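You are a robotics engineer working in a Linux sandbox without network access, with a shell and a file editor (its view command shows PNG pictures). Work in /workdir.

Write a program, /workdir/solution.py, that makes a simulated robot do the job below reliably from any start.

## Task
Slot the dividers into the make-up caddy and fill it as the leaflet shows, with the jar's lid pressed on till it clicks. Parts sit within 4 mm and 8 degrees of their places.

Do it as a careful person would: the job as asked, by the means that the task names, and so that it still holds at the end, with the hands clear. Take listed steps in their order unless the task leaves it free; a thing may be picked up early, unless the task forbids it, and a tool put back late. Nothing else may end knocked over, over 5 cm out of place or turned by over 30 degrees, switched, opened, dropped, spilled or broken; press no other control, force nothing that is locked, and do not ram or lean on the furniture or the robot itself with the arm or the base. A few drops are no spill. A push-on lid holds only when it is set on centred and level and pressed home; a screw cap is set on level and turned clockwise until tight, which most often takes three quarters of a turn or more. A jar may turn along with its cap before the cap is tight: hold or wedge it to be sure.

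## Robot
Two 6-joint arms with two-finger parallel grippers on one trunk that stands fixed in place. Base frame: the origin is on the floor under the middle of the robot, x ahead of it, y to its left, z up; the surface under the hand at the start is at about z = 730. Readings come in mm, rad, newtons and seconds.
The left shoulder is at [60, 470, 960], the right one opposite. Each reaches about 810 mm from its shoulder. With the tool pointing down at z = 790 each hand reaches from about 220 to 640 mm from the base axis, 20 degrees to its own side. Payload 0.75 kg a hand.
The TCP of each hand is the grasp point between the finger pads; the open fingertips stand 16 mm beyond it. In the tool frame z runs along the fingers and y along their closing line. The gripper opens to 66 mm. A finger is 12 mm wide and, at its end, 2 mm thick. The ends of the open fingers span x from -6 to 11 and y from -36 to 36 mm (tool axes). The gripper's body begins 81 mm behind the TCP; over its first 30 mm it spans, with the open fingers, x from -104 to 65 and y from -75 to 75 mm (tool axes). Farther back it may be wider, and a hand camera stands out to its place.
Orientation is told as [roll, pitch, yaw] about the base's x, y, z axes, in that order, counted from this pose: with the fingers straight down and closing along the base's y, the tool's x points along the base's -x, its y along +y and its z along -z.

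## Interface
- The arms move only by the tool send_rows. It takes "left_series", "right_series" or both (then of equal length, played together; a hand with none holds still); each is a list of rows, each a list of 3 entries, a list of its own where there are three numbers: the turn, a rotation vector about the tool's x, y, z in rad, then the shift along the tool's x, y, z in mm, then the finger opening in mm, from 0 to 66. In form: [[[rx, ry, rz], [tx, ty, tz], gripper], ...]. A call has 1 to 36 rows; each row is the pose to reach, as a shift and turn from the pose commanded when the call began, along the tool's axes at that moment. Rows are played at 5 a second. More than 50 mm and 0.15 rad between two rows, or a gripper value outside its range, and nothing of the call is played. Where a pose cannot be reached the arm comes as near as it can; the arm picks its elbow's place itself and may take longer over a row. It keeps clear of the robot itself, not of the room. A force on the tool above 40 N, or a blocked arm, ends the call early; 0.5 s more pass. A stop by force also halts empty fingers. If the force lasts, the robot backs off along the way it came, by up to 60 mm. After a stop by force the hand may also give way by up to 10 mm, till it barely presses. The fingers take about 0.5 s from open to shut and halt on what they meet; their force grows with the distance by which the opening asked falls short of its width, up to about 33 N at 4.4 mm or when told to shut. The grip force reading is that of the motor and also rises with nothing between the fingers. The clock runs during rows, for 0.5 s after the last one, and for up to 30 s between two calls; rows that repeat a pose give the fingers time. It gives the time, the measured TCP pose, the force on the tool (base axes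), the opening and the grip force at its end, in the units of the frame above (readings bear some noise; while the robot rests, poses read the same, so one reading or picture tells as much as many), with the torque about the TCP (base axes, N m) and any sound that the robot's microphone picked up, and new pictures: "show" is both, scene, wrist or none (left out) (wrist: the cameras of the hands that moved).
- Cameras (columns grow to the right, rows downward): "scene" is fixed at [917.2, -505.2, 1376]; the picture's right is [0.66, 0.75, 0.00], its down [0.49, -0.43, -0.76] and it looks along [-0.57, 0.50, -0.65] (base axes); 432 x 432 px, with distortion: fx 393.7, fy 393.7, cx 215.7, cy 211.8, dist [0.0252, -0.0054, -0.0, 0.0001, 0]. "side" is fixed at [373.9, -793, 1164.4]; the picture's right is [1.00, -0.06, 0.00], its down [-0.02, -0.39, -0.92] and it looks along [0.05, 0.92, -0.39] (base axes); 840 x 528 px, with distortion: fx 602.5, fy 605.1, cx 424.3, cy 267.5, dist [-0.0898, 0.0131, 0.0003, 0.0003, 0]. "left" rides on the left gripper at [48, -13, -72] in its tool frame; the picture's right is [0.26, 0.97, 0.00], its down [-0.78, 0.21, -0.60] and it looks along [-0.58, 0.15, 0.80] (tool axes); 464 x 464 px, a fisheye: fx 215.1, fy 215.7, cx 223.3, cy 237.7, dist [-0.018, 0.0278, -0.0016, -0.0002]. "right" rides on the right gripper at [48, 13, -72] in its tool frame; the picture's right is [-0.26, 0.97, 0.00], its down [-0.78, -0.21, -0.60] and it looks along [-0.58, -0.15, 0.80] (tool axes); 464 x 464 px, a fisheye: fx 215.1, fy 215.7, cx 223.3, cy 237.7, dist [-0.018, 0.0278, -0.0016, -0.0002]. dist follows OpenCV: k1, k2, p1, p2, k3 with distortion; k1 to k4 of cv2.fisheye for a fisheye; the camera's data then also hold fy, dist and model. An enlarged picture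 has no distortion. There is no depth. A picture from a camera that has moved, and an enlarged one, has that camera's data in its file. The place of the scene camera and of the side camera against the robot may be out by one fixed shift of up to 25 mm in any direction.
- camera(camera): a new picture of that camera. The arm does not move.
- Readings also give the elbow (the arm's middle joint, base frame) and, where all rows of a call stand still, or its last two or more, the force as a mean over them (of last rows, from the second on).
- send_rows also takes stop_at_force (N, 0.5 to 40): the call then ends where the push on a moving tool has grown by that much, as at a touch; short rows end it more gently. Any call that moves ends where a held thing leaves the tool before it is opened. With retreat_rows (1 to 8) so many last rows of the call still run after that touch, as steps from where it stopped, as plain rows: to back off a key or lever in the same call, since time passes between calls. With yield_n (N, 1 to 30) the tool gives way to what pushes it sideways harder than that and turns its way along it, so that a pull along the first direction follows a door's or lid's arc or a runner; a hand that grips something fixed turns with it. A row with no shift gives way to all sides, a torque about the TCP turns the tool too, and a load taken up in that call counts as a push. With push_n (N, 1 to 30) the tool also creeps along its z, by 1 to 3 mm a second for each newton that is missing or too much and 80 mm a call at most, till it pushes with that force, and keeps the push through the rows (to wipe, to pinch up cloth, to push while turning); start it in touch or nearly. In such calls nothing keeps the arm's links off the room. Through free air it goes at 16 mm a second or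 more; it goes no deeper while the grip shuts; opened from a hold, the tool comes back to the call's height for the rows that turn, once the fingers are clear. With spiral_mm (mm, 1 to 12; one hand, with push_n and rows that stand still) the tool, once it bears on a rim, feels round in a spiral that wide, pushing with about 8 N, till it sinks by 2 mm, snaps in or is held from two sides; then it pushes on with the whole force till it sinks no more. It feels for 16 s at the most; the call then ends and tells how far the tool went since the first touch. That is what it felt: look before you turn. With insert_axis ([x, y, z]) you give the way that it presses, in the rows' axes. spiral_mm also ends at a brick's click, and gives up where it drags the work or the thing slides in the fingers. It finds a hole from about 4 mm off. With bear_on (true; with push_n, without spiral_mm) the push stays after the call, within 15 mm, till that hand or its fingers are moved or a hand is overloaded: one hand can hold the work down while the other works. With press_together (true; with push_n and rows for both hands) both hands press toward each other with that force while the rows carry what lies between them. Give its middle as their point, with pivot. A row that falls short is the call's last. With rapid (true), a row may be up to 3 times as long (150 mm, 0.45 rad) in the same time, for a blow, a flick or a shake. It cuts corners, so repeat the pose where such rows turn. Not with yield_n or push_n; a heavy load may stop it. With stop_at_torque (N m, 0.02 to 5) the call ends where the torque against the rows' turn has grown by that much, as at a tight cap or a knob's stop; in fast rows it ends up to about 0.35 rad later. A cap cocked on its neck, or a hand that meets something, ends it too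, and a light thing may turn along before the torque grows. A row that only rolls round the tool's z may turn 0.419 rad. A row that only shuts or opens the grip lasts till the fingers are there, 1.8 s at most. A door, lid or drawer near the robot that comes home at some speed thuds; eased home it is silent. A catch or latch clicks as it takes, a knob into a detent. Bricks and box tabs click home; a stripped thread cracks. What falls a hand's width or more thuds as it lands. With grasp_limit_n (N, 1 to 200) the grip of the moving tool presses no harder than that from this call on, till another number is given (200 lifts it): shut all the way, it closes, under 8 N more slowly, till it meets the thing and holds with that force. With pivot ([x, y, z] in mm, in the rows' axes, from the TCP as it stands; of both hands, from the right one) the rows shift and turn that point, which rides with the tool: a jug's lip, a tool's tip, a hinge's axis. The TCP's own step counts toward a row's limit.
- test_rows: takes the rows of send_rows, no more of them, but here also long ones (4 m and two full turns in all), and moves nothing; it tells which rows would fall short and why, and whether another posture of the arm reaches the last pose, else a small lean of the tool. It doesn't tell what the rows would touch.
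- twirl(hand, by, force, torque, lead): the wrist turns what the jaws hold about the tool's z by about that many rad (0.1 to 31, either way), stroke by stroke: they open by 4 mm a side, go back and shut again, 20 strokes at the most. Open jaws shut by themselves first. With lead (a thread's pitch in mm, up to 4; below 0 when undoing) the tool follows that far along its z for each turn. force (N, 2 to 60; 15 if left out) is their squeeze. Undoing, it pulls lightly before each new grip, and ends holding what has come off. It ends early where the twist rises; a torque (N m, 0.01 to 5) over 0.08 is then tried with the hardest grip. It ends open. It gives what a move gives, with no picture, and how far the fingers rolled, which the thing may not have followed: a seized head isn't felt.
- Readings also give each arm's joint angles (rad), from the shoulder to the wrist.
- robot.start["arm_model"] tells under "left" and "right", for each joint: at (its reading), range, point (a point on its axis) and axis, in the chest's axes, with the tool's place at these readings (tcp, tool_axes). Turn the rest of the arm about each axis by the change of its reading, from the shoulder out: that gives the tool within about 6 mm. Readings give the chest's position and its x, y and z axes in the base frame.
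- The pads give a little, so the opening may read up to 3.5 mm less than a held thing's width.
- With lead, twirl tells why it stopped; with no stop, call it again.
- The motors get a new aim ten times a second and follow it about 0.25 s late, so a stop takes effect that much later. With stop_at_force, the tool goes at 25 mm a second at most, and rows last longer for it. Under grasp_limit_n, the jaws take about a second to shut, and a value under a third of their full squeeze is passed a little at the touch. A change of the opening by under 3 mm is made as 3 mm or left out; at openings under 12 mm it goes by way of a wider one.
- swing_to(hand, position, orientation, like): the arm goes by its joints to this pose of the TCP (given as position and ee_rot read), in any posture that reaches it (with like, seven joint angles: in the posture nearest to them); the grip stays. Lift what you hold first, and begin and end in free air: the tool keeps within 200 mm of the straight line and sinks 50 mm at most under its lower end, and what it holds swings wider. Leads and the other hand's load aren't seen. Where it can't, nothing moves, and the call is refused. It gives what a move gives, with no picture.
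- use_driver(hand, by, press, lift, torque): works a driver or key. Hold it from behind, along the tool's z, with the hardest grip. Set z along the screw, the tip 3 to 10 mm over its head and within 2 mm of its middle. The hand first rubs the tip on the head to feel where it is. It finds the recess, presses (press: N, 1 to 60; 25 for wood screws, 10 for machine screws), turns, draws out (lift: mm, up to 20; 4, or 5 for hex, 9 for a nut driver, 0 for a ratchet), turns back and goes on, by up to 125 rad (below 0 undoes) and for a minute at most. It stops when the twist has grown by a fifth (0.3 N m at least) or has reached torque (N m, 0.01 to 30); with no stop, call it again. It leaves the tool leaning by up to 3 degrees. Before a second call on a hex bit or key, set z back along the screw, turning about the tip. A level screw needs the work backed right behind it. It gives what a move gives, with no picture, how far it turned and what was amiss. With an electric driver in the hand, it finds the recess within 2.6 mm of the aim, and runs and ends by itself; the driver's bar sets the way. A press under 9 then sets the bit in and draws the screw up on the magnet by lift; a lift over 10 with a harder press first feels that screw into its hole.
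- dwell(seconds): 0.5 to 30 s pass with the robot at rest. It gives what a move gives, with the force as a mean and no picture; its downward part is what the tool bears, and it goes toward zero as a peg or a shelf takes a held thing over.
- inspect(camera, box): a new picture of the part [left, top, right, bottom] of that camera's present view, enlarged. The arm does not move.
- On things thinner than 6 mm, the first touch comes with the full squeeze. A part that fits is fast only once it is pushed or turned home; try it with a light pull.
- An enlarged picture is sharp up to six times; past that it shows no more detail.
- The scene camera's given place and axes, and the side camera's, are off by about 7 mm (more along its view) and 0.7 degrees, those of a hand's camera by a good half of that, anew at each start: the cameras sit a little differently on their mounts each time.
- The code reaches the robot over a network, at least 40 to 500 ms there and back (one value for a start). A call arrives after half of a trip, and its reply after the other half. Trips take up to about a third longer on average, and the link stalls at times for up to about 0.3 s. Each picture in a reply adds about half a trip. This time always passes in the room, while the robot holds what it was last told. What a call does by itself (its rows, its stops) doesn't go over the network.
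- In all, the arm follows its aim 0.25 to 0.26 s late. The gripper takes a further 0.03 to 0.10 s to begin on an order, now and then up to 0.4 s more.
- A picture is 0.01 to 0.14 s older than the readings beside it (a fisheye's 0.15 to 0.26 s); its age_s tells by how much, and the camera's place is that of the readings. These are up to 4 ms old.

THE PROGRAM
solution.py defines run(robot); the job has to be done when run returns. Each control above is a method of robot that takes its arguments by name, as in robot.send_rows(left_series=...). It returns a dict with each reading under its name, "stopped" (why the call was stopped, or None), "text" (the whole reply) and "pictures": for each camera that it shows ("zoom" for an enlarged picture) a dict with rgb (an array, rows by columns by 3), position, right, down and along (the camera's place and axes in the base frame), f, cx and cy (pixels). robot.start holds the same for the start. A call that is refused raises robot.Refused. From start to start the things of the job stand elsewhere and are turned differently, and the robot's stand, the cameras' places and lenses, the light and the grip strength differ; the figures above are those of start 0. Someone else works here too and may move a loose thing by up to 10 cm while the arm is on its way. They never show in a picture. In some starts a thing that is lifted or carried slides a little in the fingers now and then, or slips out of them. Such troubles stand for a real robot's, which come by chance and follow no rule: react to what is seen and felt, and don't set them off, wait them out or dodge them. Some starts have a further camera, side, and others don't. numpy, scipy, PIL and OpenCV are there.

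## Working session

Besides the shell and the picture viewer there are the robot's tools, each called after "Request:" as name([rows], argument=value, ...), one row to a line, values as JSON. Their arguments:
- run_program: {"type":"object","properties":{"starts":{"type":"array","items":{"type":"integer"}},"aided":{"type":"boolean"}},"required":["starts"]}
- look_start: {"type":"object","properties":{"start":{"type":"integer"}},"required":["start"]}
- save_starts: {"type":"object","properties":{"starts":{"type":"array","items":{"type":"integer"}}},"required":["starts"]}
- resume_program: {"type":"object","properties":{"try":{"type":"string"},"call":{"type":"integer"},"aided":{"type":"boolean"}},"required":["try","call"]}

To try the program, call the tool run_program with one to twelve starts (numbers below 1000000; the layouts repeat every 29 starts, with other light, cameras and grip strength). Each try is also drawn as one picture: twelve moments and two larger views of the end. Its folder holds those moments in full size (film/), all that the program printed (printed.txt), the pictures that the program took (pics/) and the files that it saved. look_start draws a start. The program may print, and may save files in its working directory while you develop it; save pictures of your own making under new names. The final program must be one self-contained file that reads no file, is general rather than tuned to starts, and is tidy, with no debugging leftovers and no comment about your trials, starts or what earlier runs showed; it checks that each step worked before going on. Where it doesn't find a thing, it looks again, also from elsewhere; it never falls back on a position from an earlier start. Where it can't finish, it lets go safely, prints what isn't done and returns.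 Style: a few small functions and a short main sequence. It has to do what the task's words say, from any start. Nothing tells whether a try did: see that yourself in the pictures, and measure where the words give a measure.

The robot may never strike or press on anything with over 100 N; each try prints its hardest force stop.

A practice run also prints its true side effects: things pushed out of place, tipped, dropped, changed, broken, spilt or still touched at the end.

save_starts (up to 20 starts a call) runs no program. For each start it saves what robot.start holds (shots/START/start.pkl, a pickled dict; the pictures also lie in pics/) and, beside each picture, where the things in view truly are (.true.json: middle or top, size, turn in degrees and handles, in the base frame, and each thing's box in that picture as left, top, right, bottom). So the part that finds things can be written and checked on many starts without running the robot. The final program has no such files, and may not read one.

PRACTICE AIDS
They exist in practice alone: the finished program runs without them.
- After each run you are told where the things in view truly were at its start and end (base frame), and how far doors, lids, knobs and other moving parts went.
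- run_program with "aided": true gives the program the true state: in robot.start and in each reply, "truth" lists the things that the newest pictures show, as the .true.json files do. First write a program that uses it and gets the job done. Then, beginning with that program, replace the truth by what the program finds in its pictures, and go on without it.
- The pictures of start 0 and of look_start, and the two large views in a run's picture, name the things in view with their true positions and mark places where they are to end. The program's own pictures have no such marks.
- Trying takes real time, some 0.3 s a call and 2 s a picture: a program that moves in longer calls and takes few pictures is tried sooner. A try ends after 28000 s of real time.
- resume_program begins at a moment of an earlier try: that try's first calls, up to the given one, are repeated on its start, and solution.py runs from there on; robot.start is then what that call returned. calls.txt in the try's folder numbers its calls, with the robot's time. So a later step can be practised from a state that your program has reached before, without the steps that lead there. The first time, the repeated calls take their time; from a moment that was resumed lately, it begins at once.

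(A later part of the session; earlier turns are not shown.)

```bash
cat /tmp/o3.txt; ps aux | grep python | head; cd /workdir; ls; wc -l src/*.py
```

```text
agent    11996  0.0  0.0   4320  2664 ?        S    11:22   0:00 grep python
dev
pics
runs
shots
solution.py
src
start0
view
  263 src/a_geometry.py
   69 src/b_parts.py
  172 src/c_vision.py
  220 src/d_search.py
  200 src/e_arm.py
  218 src/f_plan.py
  263 src/g_bench.py
  230 src/h_skills.py
   41 src/i_main.py
 1676 total
```

```bash
cd /workdir; cat src/a_geometry.py src/b_parts.py src/c_vision.py
```

```text
"""Builds the make-up caddy in the leaflet's order, guided by the two hand cameras.

All poses are 4x4 matrices in mm. The parts' shapes are fitted to the edges in the
pictures; this gives where the parts are and where the hands truly are.
"""
import copy
import itertools
import time
from collections import namedtuple
from contextlib import suppress
from functools import cache, cached_property

import cv2
import numpy as np
from numpy.linalg import norm
from scipy.linalg import block_diag
from scipy.spatial import ConvexHull
from scipy.spatial.transform import Rotation

DEG = np.pi / 180
UP = np.array([0.0, 0.0, 1.0])
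DOWN = np.diag([-1.0, 1.0, -1.0, 1.0])
DICE = np.random.default_rng(0)


# ---------------------------------------------------------------- poses

def pose(rot=np.eye(3), at=(0, 0, 0)):
    """One pose, or a stack of them."""
    matrix = np.zeros(np.broadcast_shapes(np.shape(rot)[:-2], np.shape(at)[:-1]) + (4, 4))
    matrix[..., :3, :3], matrix[..., :3, 3], matrix[..., 3, 3] = rot, at, 1
    return matrix


def vector(*parts):
    return np.stack(np.broadcast_arrays(*parts), -1).astype(float)


def turn(x=0.0, y=0.0, z=0.0):
    angles = vector(x, y, z)
    return pose(Rotation.from_rotvec(angles.reshape(-1, 3)).as_matrix().reshape(angles.shape + (3,)))


def shift(x=0.0, y=0.0, z=0.0):
    return pose(at=vector(x, y, z))


def inverse(matrix):
    return np.linalg.inv(matrix)


def apply(matrix, points):
    origin = matrix[..., None, :3, 3] if np.ndim(points) > 1 else matrix[..., :3, 3]
    return points @ np.swapaxes(matrix[..., :3, :3], -1, -2) + origin


def nudged(matrix, step):
    """The pose after a shift step[:3] and a turn step[3:] about its own origin."""
    return pose((turn(*step.T[3:]) @ matrix)[..., :3, :3], matrix[..., :3, 3] + step[..., :3])


def offset(start, end):
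    """The step that nudges start into end."""
    rot = Rotation.from_matrix(end[:3, :3] @ start[:3, :3].T)
    return np.r_[end[:3, 3] - start[:3, 3], rot.as_rotvec()]


def unit(vectors):
    return vectors / (norm(vectors, axis=-1, keepdims=True) + 1e-12)


def spread(mm, degrees, frame=np.eye(4)):
    """The covariance of a pose, from its standard deviations along a frame's axes."""
    axes = np.kron(np.eye(2), frame[:3, :3])
    return axes @ np.diag(np.r_[np.ones(3) * mm, np.ones(3) * degrees * DEG] ** 2) @ axes.T


# ---------------------------------------------------------------- solids

def along_lines(lines, step):
    """Evenly spaced points on line segments, and the lines' directions there."""
    spans = lines[:, 1] - lines[:, 0]
    counts = np.round(norm(spans, axis=1) / step).astype(int)
    which = np.repeat(np.arange(len(lines)), counts)
    share = (np.arange(len(which)) - (np.cumsum(counts) - counts)[which] + 0.5) / counts[which]
    return lines[which, 0] + share[:, None] * spans[which], unit(spans)[which]


class Block:
    """A convex solid with flat faces."""

    def __init__(self, corners, colour):
        self.corners, self.colour = np.unique(np.array(corners, float), axis=0), colour
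        planes = np.unique(ConvexHull(self.corners).equations.round(6), axis=0)
        self.normals, self.levels = planes[:, :3], planes[:, 3]
        on = np.abs(self.corners @ self.normals.T + self.levels) < 0.01
        pairs = itertools.combinations(range(len(on)), 2)
        self.lines = self.corners[[[a, b] for a, b in pairs if (on[a] & on[b]).sum() > 1], :]

    def gap(self, points):
        return (self.normals @ points.T + self.levels[:, None]).max(0)

    def hit(self, eye, rays):
        """Where rays enter the solid (inf for a miss), and the surface normals there."""
        slope = self.normals @ rays.T + 1e-12
        depth = -(self.normals @ eye + self.levels)[:, None] / slope
        entries = np.where(slope < 0, depth, -np.inf)
        enter, leave = entries.max(0), np.where(slope > 0, depth, np.inf).min(0)
        return np.where((0 < enter) & (enter < leave), enter, np.inf), self.normals[entries.argmax(0)]

    def outline(self, eye, step):
        return along_lines(self.lines, step)


class Drum:
    """An upright cylinder or cut cone."""

    def __init__(self, r0, z0, r1, z1, colour, x=0.0, y=0.0):
        self.rings, self.colour, self.axis = ((r0, z0), (r1, z1)), colour, np.array([x, y, 0.0])
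        self.z0, self.z1, self.taper = z0, z1, (r1 - r0) / (z1 - z0)
        self.waist = r0 - self.taper * z0
        self.corners = np.vstack([self.ring(r, z, np.arange(4) * np.pi / 2) for r, z in self.rings])

    def ring(self, radius, z, angles):
        return self.axis + np.stack([radius * np.cos(angles), radius * np.sin(angles), z + 0 * angles], 1)

    def gap(self, points):
        x, y, z = (points - self.axis).T
        side = (np.hypot(x, y) - self.waist - self.taper * z) / np.hypot(1, self.taper)
        return np.maximum(side, np.maximum(self.z0 - z, z - self.z1))

    def hit(self, eye, rays):
        eye, (x, y, z) = eye - self.axis, rays.T
        wide = self.waist + self.taper * eye[2]
        a = x * x + y * y - (self.taper * z) ** 2 + 1e-12
        b = eye[0] * x + eye[1] * y - wide * self.taper * z
        root = b * b - a * (eye[0] ** 2 + eye[1] ** 2 - wide ** 2)
        depth = (-b - np.sqrt(np.abs(root))) / a
        level = eye[2] + depth * z
        normals = unit(np.stack([eye[0] + depth * x, eye[1] + depth * y,
                                 -self.taper * (self.waist + self.taper * level)], 1))
        depth[(root < 0) | (depth < 0) | (level < self.z0) | (level > self.z1)] = np.inf
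        for (radius, end), facing in zip(self.rings, (-1, 1)):
            if facing * (eye[2] - end) > 0:
                far = (end - eye[2]) / (z + 1e-12)
                on = (far > 0) & (np.hypot(eye[0] + far * x, eye[1] + far * y) < radius)
                depth[on], normals[on] = far[on], facing * UP
        return depth, normals

    def outline(self, eye, step):
        pieces = []
        for radius, z in self.rings:
            angles = np.linspace(0, 2 * np.pi, int(2 * np.pi * radius / step) + 3, endpoint=False)
            pieces.append((self.ring(radius, z, angles), self.ring(1, 0, angles + np.pi / 2) - self.axis))
        x, y, z = eye - self.axis
        grazing = (self.waist + self.taper * z) / (np.hypot(x, y) + 1e-9)
        if abs(grazing) < 1:
            angles = np.arctan2(y, x) + np.arccos(grazing) * np.array([-1, 1])
            pieces.append(along_lines(np.stack([self.ring(r, z, angles) for r, z in self.rings], 1), step))
        return [np.vstack(part) for part in zip(*pieces)]


def box(xs, ys, zs, colour):
    return Block(list(itertools.product(xs, ys, zs)), colour)


def plate(outline, ys, colour):
    return Block([(x, y, z) for x, z in outline for y in ys], colour)


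def lathe(colour, *profile):
    """Drums along a profile of (radius, height) points."""
    return [Drum(*low, *high, colour) for low, high in zip(profile, profile[1:]) if high[1] > low[1]]


class Thing:
    """A rigid body: its solids, where it is believed to be, and how sure that is."""

    clicked, setbacks = False, 0

    def __init__(self, name, solids, at=np.eye(4)):
        self.name, self.solids, self.pose, self.cov = name, solids, at, spread(1, 1)
        corners = np.vstack([solid.corners for solid in solids])
        self.low, self.high = corners.min(0), corners.max(0)
        self.middle, self.radius = (self.low + self.high) / 2, norm(self.high - self.low) / 2
        self.bounds = np.array(list(itertools.product(*zip(self.low, self.high))))
        self.core = 0.4 * self.middle + 0.6 * self.bounds

    def centre(self):
        return apply(self.pose, self.middle)

    def passes(self, share, least):
        """Whether enough of its edges were found. Less is asked after each setback with it."""
        return share > least - 0.07 * self.setbacks

    def moved(self, at, cov=None):
        twin = copy.copy(self)
        twin.pose, twin.cov = at, cov
        return twin

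    @cached_property
    def skin(self):
        """Scattered points on the surface in random order, their normals and their colours."""
        found = []
        for eye in self.middle + 3 * self.radius * unit(DICE.normal(size=(40, 3))):
            rays = unit(DICE.uniform(self.low, self.high, (40, 3)) - eye)
            depth, colours, normals, _ = trace([self.moved(pose())], eye, rays)
            found.append(np.stack([eye + depth[:, None] * rays, normals, colours], 1)[depth < np.inf])
        return DICE.permutation(np.vstack(found)).transpose(1, 0, 2)

    @cached_property
    def feelers(self):
        """Points that stand for the thing in tests for collisions."""
        points = np.vstack([solid.corners for solid in self.solids]
                           + [solid.outline(UP, 4)[0] for solid in self.solids] + [self.skin[0]])
        return points[np.unique(points // (5 + self.radius / 9), axis=0, return_index=True)[1]]

    def corners(self):
        return apply(self.pose, self.bounds)


def clearance(points, things, limit=20.0):
    """The least gap between each set of points and any of the things, up to a limit."""
    columns = np.ascontiguousarray(points.reshape(-1, 3).T)
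    gaps = np.full(columns.shape[1], limit)
    for thing in things:
        low, high = thing.corners().min(0) - limit, thing.corners().max(0) + limit
        near = np.flatnonzero(((columns > low[:, None]) & (columns < high[:, None])).all(0))
        local = (columns.T[near] - thing.pose[:3, 3]) @ thing.pose[:3, :3]
        for solid in thing.solids if len(near) else ():
            gaps[near] = np.minimum(gaps[near], solid.gap(local))
    return gaps.reshape(points.shape[:-1]).min(-1)


def trace(things, eye, rays):
    """For each ray: the depth, colour, normal and identity of the first solid that it meets."""
    depth, which = np.full(len(rays), np.inf), np.zeros(len(rays), int)
    colours, normals = np.full(rays.shape, 90.0), np.zeros(rays.shape)
    for thing in things:
        towards = thing.centre() - eye
        clear = towards @ towards - thing.radius ** 2
        near = np.flatnonzero(rays @ towards > np.sqrt(clear)) if clear > 0 else np.arange(len(rays))
        rot = thing.pose[:3, :3]
        local_eye, local_rays = (eye - thing.pose[:3, 3]) @ rot, rays[near] @ rot
        for solid in thing.solids if len(near) else ():
            far, facing = solid.hit(local_eye, local_rays)
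            first = far < depth[near]
            hits = near[first]
            depth[hits], colours[hits], which[hits] = far[first], solid.colour, id(solid)
            normals[hits] = facing[first] @ rot.T
    return depth, colours, normals, which


def heights(points, ground):
    """How far points are above the things under them. The robot's trunk, which overhangs the table, bears nothing."""
    sky, ground = 1e5 * UP, [thing for thing in ground if thing.name != "trunk"]
    lines = (points - sky).reshape(-1, 3)
    return np.minimum(trace(ground, sky, unit(lines))[0] - norm(lines, axis=1), 1000).reshape(points.shape[:-1])


def dropped(thing, poses, ground):
    """The poses, raised or lowered till the thing rests on what is under it."""
    return shift(z=-heights(apply(poses, thing.feelers), ground).min(-1)) @ poses


# ---------------------------------------------------------------- the kit

PURPLE, BEECH, PINE, WALNUT = (172, 149, 186), (240, 200, 150), (240, 195, 130), (160, 100, 68)
WHITE, BLACK, GREY, GOLD, RED = (255, 245, 248), (28, 24, 26), (112, 105, 100), (210, 140, 50), (220, 55, 45)
MINT, TEAL, YELLOW, PINK = (188, 215, 196), (80, 192, 198), (250, 195, 70), (235, 140, 160)
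BLUE, SKY, COPPER, SILVER, OAK = (108, 168, 235), (185, 208, 245), (205, 110, 75), (235, 226, 232), (215, 150, 95)
ROSE, LACQUER = (300, 200, 212), (48, 39, 40)
LID = np.array([(28, 0), (28, 11.5), (26.5, 13), (9, 13), (9, 25), (7, 27)])
JAR = lathe(WHITE, (25.5, 0), (27, 1.5), (27, 24)) + lathe(SKY, (27, 24), (27, 48)) + lathe(WHITE, (27, 48), (27, 52))
WELLS = [(14.5, 14.5), (-14.5, 14.5), (14.5, -14.5), (-14.5, -14.5)]

SHAPES = {
    "table": [box((-700, 700), (-200, 560), (-40, -10), BEECH)],
    "trunk": [box((-200, 178), (-610, 610), (775, 833), (60, 60, 60))],
    "board": [box((-360, 360), (-160, 160), (-10, -0.2), BEECH), box((-358, 358), (-158, 158), (-0.2, 0), PURPLE)],
    "socket": [Drum(14, 0, 14, 35, OAK, 325, 115)],
    "rack": [box((x + 3.2 * s, x + 9 * s), (y - 8, y + 8), (0, 12), OAK)
             for x in (-218, -268, -318) for y in (-55, 55) for s in (-1, 1)],
    "leaflet": [Block([(x, y + d, z) for x in (-210, 210) for y, z in ((0, 0), (140, 263)) for d in (0, 3)], WHITE)],
    "tray": [box((-112, 112), (-68, 68), (0, 6), (245, 210, 148))]
    + [box((-120, 120), (68 * s, 76 * s), (0, 32), PINE) for s in (-1, 1)]
    + [box((112 * s, 120 * s), (-68, 68), (0, 32), PINE) for s in (-1, 1)],
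    "short divider": [box((-71, 71), (-2.5, 2.5), (0, 18), WALNUT)]
    + [box((3.5 * s, 71 * s), (-2.5, 2.5), (18, 36), WALNUT) for s in (-1, 1)],
    "handle divider": [box(xs, (-3, 3), (0, 18), WALNUT) for xs in ((-115, -41), (-35, 35), (41, 115))]
    + [box((-115, 115), (-3, 3), (18, 36), WALNUT),
       plate([(-60, 36), (60, 36), (46, 62), (-46, 62)], (-3, 3), WALNUT),
       plate([(-46, 82), (46, 82), (46, 90), (40, 96), (-40, 96), (-46, 90)], (-3, 3), WALNUT)]
    + [box((34 * s, 46 * s), (-3, 3), (62, 82), WALNUT) for s in (-1, 1)],
    "cotton pad jar": JAR + lathe(WHITE, (24.9, 52), (24.9, 58)) + lathe((218, 210, 210), (21.9, 58), (21.9, 58.05)),
    "toner bottle": lathe(TEAL, (25.5, 0), (27, 1.5), (27, 88), (13, 98)) + lathe(WHITE, (13, 98), (13, 116.5), (11.5, 118)),
    "brush stand": lathe((150, 180, 155), (27, 0), (28, 1), (28, 53)) + lathe(MINT, (28, 53), (25, 56))
    + lathe((40, 65, 45), (7, 56), (7, 56.1)),
    "jar lid": lathe(BLUE, *LID),
    "closed jar": JAR + lathe(BLUE, *LID + (0, 52.5)),
    "blusher brush": lathe(ROSE, (6, 0), (6, 78)) + lathe(COPPER, (6.2, 78), (7.4, 100))
    + lathe((130, 80, 55), (7.4, 100), (13, 118), (10.5, 130), (5, 135)),
    "cold cream jar": lathe(PINK, (25, 0), (27.2, 2), (27.2, 42)) + lathe(SILVER, (27.5, 42), (27.5, 56), (25.5, 58)),
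    "cologne bottle": lathe(YELLOW, (23.5, 0), (26, 2.5), (26, 14)) + lathe(WHITE, (26, 14), (26, 40.3))
    + lathe(YELLOW, (26, 40.3), (26, 49.5), (20.5, 57.5), (8.5, 60), (8.5, 63)) + lathe(BLACK, (13, 62.5), (13, 82), (11, 84)),
    "lipstick holder": [box((-29, 29), (-29, 29), (0, 52), WHITE)]
    + [Drum(10.7, 52, 10.7, 52.05, GREY, x, y) for x, y in WELLS],
    "gold lipstick": lathe(LACQUER, (10, 0), (10, 30)) + lathe(RED, (10, 30), (10, 34))
    + lathe(GOLD, (10, 34), (10, 68.5), (8.5, 70)),
}
STABLE = [name for name in SHAPES if "divider" not in name and name != "blusher brush"]


def spins(name):
    """The turns about its own axis that leave a thing's shape the same."""
    count = {"leaflet": 1, "tray": 2, "short divider": 2, "handle divider": 2, "lipstick holder": 4}.get(name, 48)
    return turn(z=np.arange(count) * 2 * np.pi / count)


def fingers(opening):
    """The pointed ends of both fingers, in the tool frame."""
    corners = [*itertools.product((-1.7, 8.2), (0.2, 2), [15.9]), *itertools.product((-19, 18.3), (4.8, 23.3), [-34])]
    return [Block([(x, s * (y + opening / 2), z) for x, y, z in corners], BLACK) for s in (-1, 1)]


def palm(opening, side):
    """The rest of the gripper, in the tool frame."""
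    knuckle = [(-21, -33), (20, -33), (26, -42), (26, -52), (19, -70), (-21, -70), (-29, -52), (-29, -42)]
    return [plate(knuckle, (s * (opening / 2 + 5), s * (opening / 2 + 29)), BLACK) for s in (-1, 1)] + [
        box((-28, 28), (-76, 76), (-97, -70), BLACK), box((-36, 26), (-26, 26), (-215, -97), BLACK),
        plate([(-36, -105), (-36, -135), (-75, -135), (-115, -114), (-104, -92)], (-22, 22), BLACK),
        box((28, 65), (side * -26, 0), (-94, -69), BLACK)]


# ---------------------------------------------------------------- fitting shapes to pictures

TONES = np.array([[0.2, 0.35, 0.1], [0.8, -0.8, 0.0], [0.4, 0.4, -0.8]], np.float32)
SHADOWS = (0.68, 1, 1.47)


class Match(namedtuple("Match", "share count cov")):
    """The share of a body's edges that a fit has found, their number, and the body's new covariance."""

    @property
    def worth(self):
        return self.share * min(self.count / 70, 1)


def brightened(rgb):
    gain = 225 / max(np.percentile(rgb[::4, ::4], 99), 10)
    return rgb if gain < 1.2 else cv2.bilateralFilter(cv2.convertScaleAbs(rgb, alpha=gain), 7, 9 * gain, 2)


class View:
    """A picture, its lens, the camera's believed pose, the things that ride in its frame, and the side light."""

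    def __init__(self, picture, at, cov, riders=(), light=(0, 0, 0)):
        self.rgb, self.pose, self.cov, self.riders, self.light = brightened(picture["rgb"]), at, cov, riders, light
        self.focal = np.array([picture["f"], picture.get("fy", picture["f"])])
        self.middle = np.array([picture["cx"], picture["cy"]]) - 0.5
        self.fisheye = picture.get("model") == "fisheye"
        self.angles = np.linspace(0, 1.45, 3000)
        self.radii = np.tan(self.angles)
        if self.fisheye:
            self.radii = self.angles * np.polyval([*picture["dist"][::-1], 1], self.angles ** 2)

    def project(self, points):
        local = (points - self.pose[:3, 3]) @ self.pose[:3, :3]
        off = np.hypot(local[..., 0], local[..., 1]) + 1e-9
        radius = np.interp(np.arctan2(off, local[..., 2]), self.angles, self.radii)
        return self.middle + self.focal * local[..., :2] * (radius / off)[..., None]

    def rays(self, pixels):
        flat = (pixels - self.middle) / self.focal
        angle = np.interp(norm(flat, axis=-1, keepdims=True), self.radii, self.angles)
        return np.concatenate([unit(flat) * np.sin(angle), np.cos(angle)], -1) @ self.pose[:3, :3].T

    def shows(self, pixels, margin=4):
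        size = np.array(self.rgb.shape[1::-1])
        inside = ((pixels > margin) & (pixels < size - 1 - margin)).all(-1)
        return inside & (norm(pixels - self.middle, axis=-1) < 1.12 * self.focal[0] - margin) if self.fisheye else inside

    def sample(self, image, pixels):
        return cv2.remap(image, pixels.astype(np.float32), None, cv2.INTER_LINEAR, borderMode=cv2.BORDER_REPLICATE)

    def surfaces(self, things, pixels):
        things = things + [rider.moved(self.pose @ rider.pose) for rider in self.riders]
        return trace(things, self.pose[:3, 3], self.rays(pixels.reshape(-1, 2)))

    def shaded(self, colours, normals):
        return np.minimum(colours * (0.59 + 0.41 * normals @ UP + (normals @ self.light).clip(0))[..., None], 255)

    def expect(self, things, pixels):
        """The depth, shaded colour and solid that each pixel should show."""
        depth, colours, normals, which = self.surfaces(things, pixels)
        return depth, self.shaded(colours, normals), which


def side_light(views, things):
    """The direction and strength of the light that falls on upright faces from one side."""
    pixels, samples = vector(*np.mgrid[0:len(views[0].rgb):3, 0:len(views[0].rgb):3]), []
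    for view in views:
        _, colours, normals, _ = view.surfaces(things, pixels)
        brightness = view.sample(view.rgb, pixels).sum(-1).ravel() / colours.sum(1)
        pale = view.shows(pixels).ravel() & (colours.sum(1) > 300)
        if pale.any():
            samples += list(np.c_[normals[:, :2], brightness / np.median(brightness[pale])][pale & (normals[:, 2] < 0.2)])
    x, y, brightness = np.reshape(samples, (-1, 3)).T
    return np.linalg.lstsq(vector(x, y, 1), brightness, rcond=None)[0] * (2, 2, 0)


class Edges:
    """The edges that some things should show in a view, and the picture's contrast across each."""

    def __init__(self, view, things, others, reach):
        eye, pieces = view.pose[:3, 3], []
        for index, thing in enumerate(things):
            local_eye = apply(inverse(thing.pose), eye)
            step = max(5 * norm(local_eye - thing.middle) / view.focal[0], thing.radius / 25)
            for solid in thing.solids:
                local, tangents = solid.outline(local_eye, step)
                pieces.append((local, apply(thing.pose, local), tangents @ thing.pose[:3, :3].T,
                               np.full(len(local), index), np.full(len(local), id(solid))))
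        local, points, tangents, owner, solid = (np.concatenate(part) for part in zip(*pieces))
        pixels = view.project(points)
        across = unit(view.project(points + 0.2 * tangents) - pixels)[:, ::-1] * (1, -1)
        keep = np.flatnonzero(view.shows(pixels))
        probes = pixels[keep] + np.array([0, -0.8, 0.8])[:, None, None] * across[keep]
        depth, colour, which = view.expect(things + others, probes)
        colour, which = colour.reshape(3, -1, 3), which.reshape(3, -1)
        change = (colour[2] - colour[1]) @ TONES.T
        seen = ((depth[:len(keep)] > norm(points[keep] - eye, axis=1) - 1) & (norm(change, axis=1) > 32)
                & (which[1:] == solid[keep]).any(0))
        keep = keep[seen]
        self.view, self.local, self.owner = view, local[keep], owner[keep]
        self.pixels, self.across = pixels[keep], across[keep]
        self.grain = 0.3 * view.focal[0] / norm(points[keep] - eye, axis=1)
        mirrors = [id(solid) for thing in things for solid in thing.solids if solid.colour == SILVER]
        changes = (colour[2, seen] - np.multiply.outer(SHADOWS, colour[1, seen])) @ TONES.T
        self.find_peaks(unit(changes), np.isin(solid[keep], mirrors), reach)

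    def find_peaks(self, expected, mirrored, reach):
        """Finds, across each edge, the colour steps of the expected kind; on bare metal, of any kind."""
        steps = np.arange(-reach - 2, reach + 2.1, 0.5)
        self.places, self.strength = np.zeros((2, len(mirrored), len(steps) - 6))
        if not len(mirrored):
            return
        spots = self.pixels[:, None] + steps[:, None] * self.across[:, None]
        along, image = self.across[:, None, ::-1] * (1, -1), self.view.rgb.astype(np.float32)
        profile = sum(self.view.sample(image, spots + k * along) for k in (-1.2, 0, 1.2)) @ TONES.T / 3
        slope = (profile[:, 4:] + profile[:, 3:-1] - profile[:, 1:-3] - profile[:, :-4]) / 2
        size = norm(slope, axis=2)
        alike = np.where(mirrored[:, None], 0.7, np.einsum("nsc,knc->kns", unit(slope), expected).max(0)[:, 1:-1])
        before, here, after = size[:, :-2], size[:, 1:-1], size[:, 2:]
        peak = (here > before) & (here >= after) & (here > 7) & (alike > 0.1) & self.view.shows(spots[:, 3:-3], 2)
        self.places = steps[3:-3] + 0.25 * peak * (after - before) / np.maximum(2 * here - before - after, 1e-6)
        self.strength = peak * (0.3 + 0.7 * alike) * here / (here + 25)

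    def match(self, things, blur):
        """The edges' world points, how many pixels each is off its best peak, and that peak's weight."""
        poses = np.array([thing.pose for thing in things])[self.owner]
        points = np.einsum("nij,nj->ni", poses[:, :3, :3], self.local) + poses[:, :3, 3]
        misses = self.places - ((self.view.project(points) - self.pixels) * self.across).sum(1)[:, None]
        weights = self.strength * np.exp(-0.5 * (misses / np.hypot(blur, self.grain)[:, None]) ** 2)
        best = np.arange(len(points)), weights.argmax(1)
        return points, misses[best], weights[best]

    def equations(self, things, blur):
        """How each edge's miss changes with its thing's pose and with the camera's."""
        points, misses, weights = self.match(things, blur)
        moved = self.view.project(points[:, None] + 0.1 * np.eye(3)) - self.view.project(points)[:, None]
        slope = 10 * np.einsum("nkc,nc->nk", moved, self.across)
        origins = np.array([thing.pose[:3, 3] for thing in things])[self.owner]
        by_thing = np.hstack([slope, np.cross(points - origins, slope)])
        by_camera = -np.hstack([slope, np.cross(points - self.view.pose[:3, 3], slope)])
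        return by_thing, by_camera, misses, weights


def fit(views, things, others, blurs=(6, 2.5, 1.2)):
    """Moves cameras and things, within their covariances, till the edges agree with the pictures. Returns their matches."""
    bodies = things + views
    believed, size = [body.pose for body in bodies], 6 * len(bodies)
    prior = np.zeros((size, size))
    for i, body in enumerate(bodies):
        prior[6 * i:6 * i + 6, 6 * i:6 * i + 6] = inverse(body.cov)
    for blur in blurs:
        all_edges = [Edges(view, things, others, np.ceil(2.5 * blur)) for view in views]
        for shrink in (1, 0.85, 0.7, 0.6):
            info = prior.copy()
            pull = prior @ np.concatenate([offset(body.pose, at) for body, at in zip(bodies, believed)])
            for i, edges in enumerate(all_edges):
                by_thing, by_camera, misses, weights = edges.equations(things, blur * shrink)
                rows = np.zeros((len(misses), len(bodies), 6))
                rows[np.arange(len(misses)), edges.owner], rows[:, len(things) + i] = by_thing, by_camera
                rows, weights = rows.reshape(-1, size), weights / np.hypot(blur * shrink, edges.grain) ** 2
                info += rows.T @ (rows * weights[:, None])
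                pull += rows.T @ (weights * misses)
            for body, step in zip(bodies, np.linalg.solve(info, pull).reshape(-1, 6)):
                body.pose = nudged(body.pose, step)
    found = np.concatenate([edges.match(things, 0.9)[2] > 0.12 for edges in all_edges])
    owners = np.vstack([vector(edges.owner, len(things) + i) for i, edges in enumerate(all_edges)])
    own, cov = [found[(owners == i).any(1)] for i in range(len(bodies))], inverse(info)
    return {body: Match(own[i].sum() / (len(own[i]) + 1), len(own[i]), cov[6 * i:6 * i + 6, 6 * i:6 * i + 6])
            for i, body in enumerate(bodies)}
```

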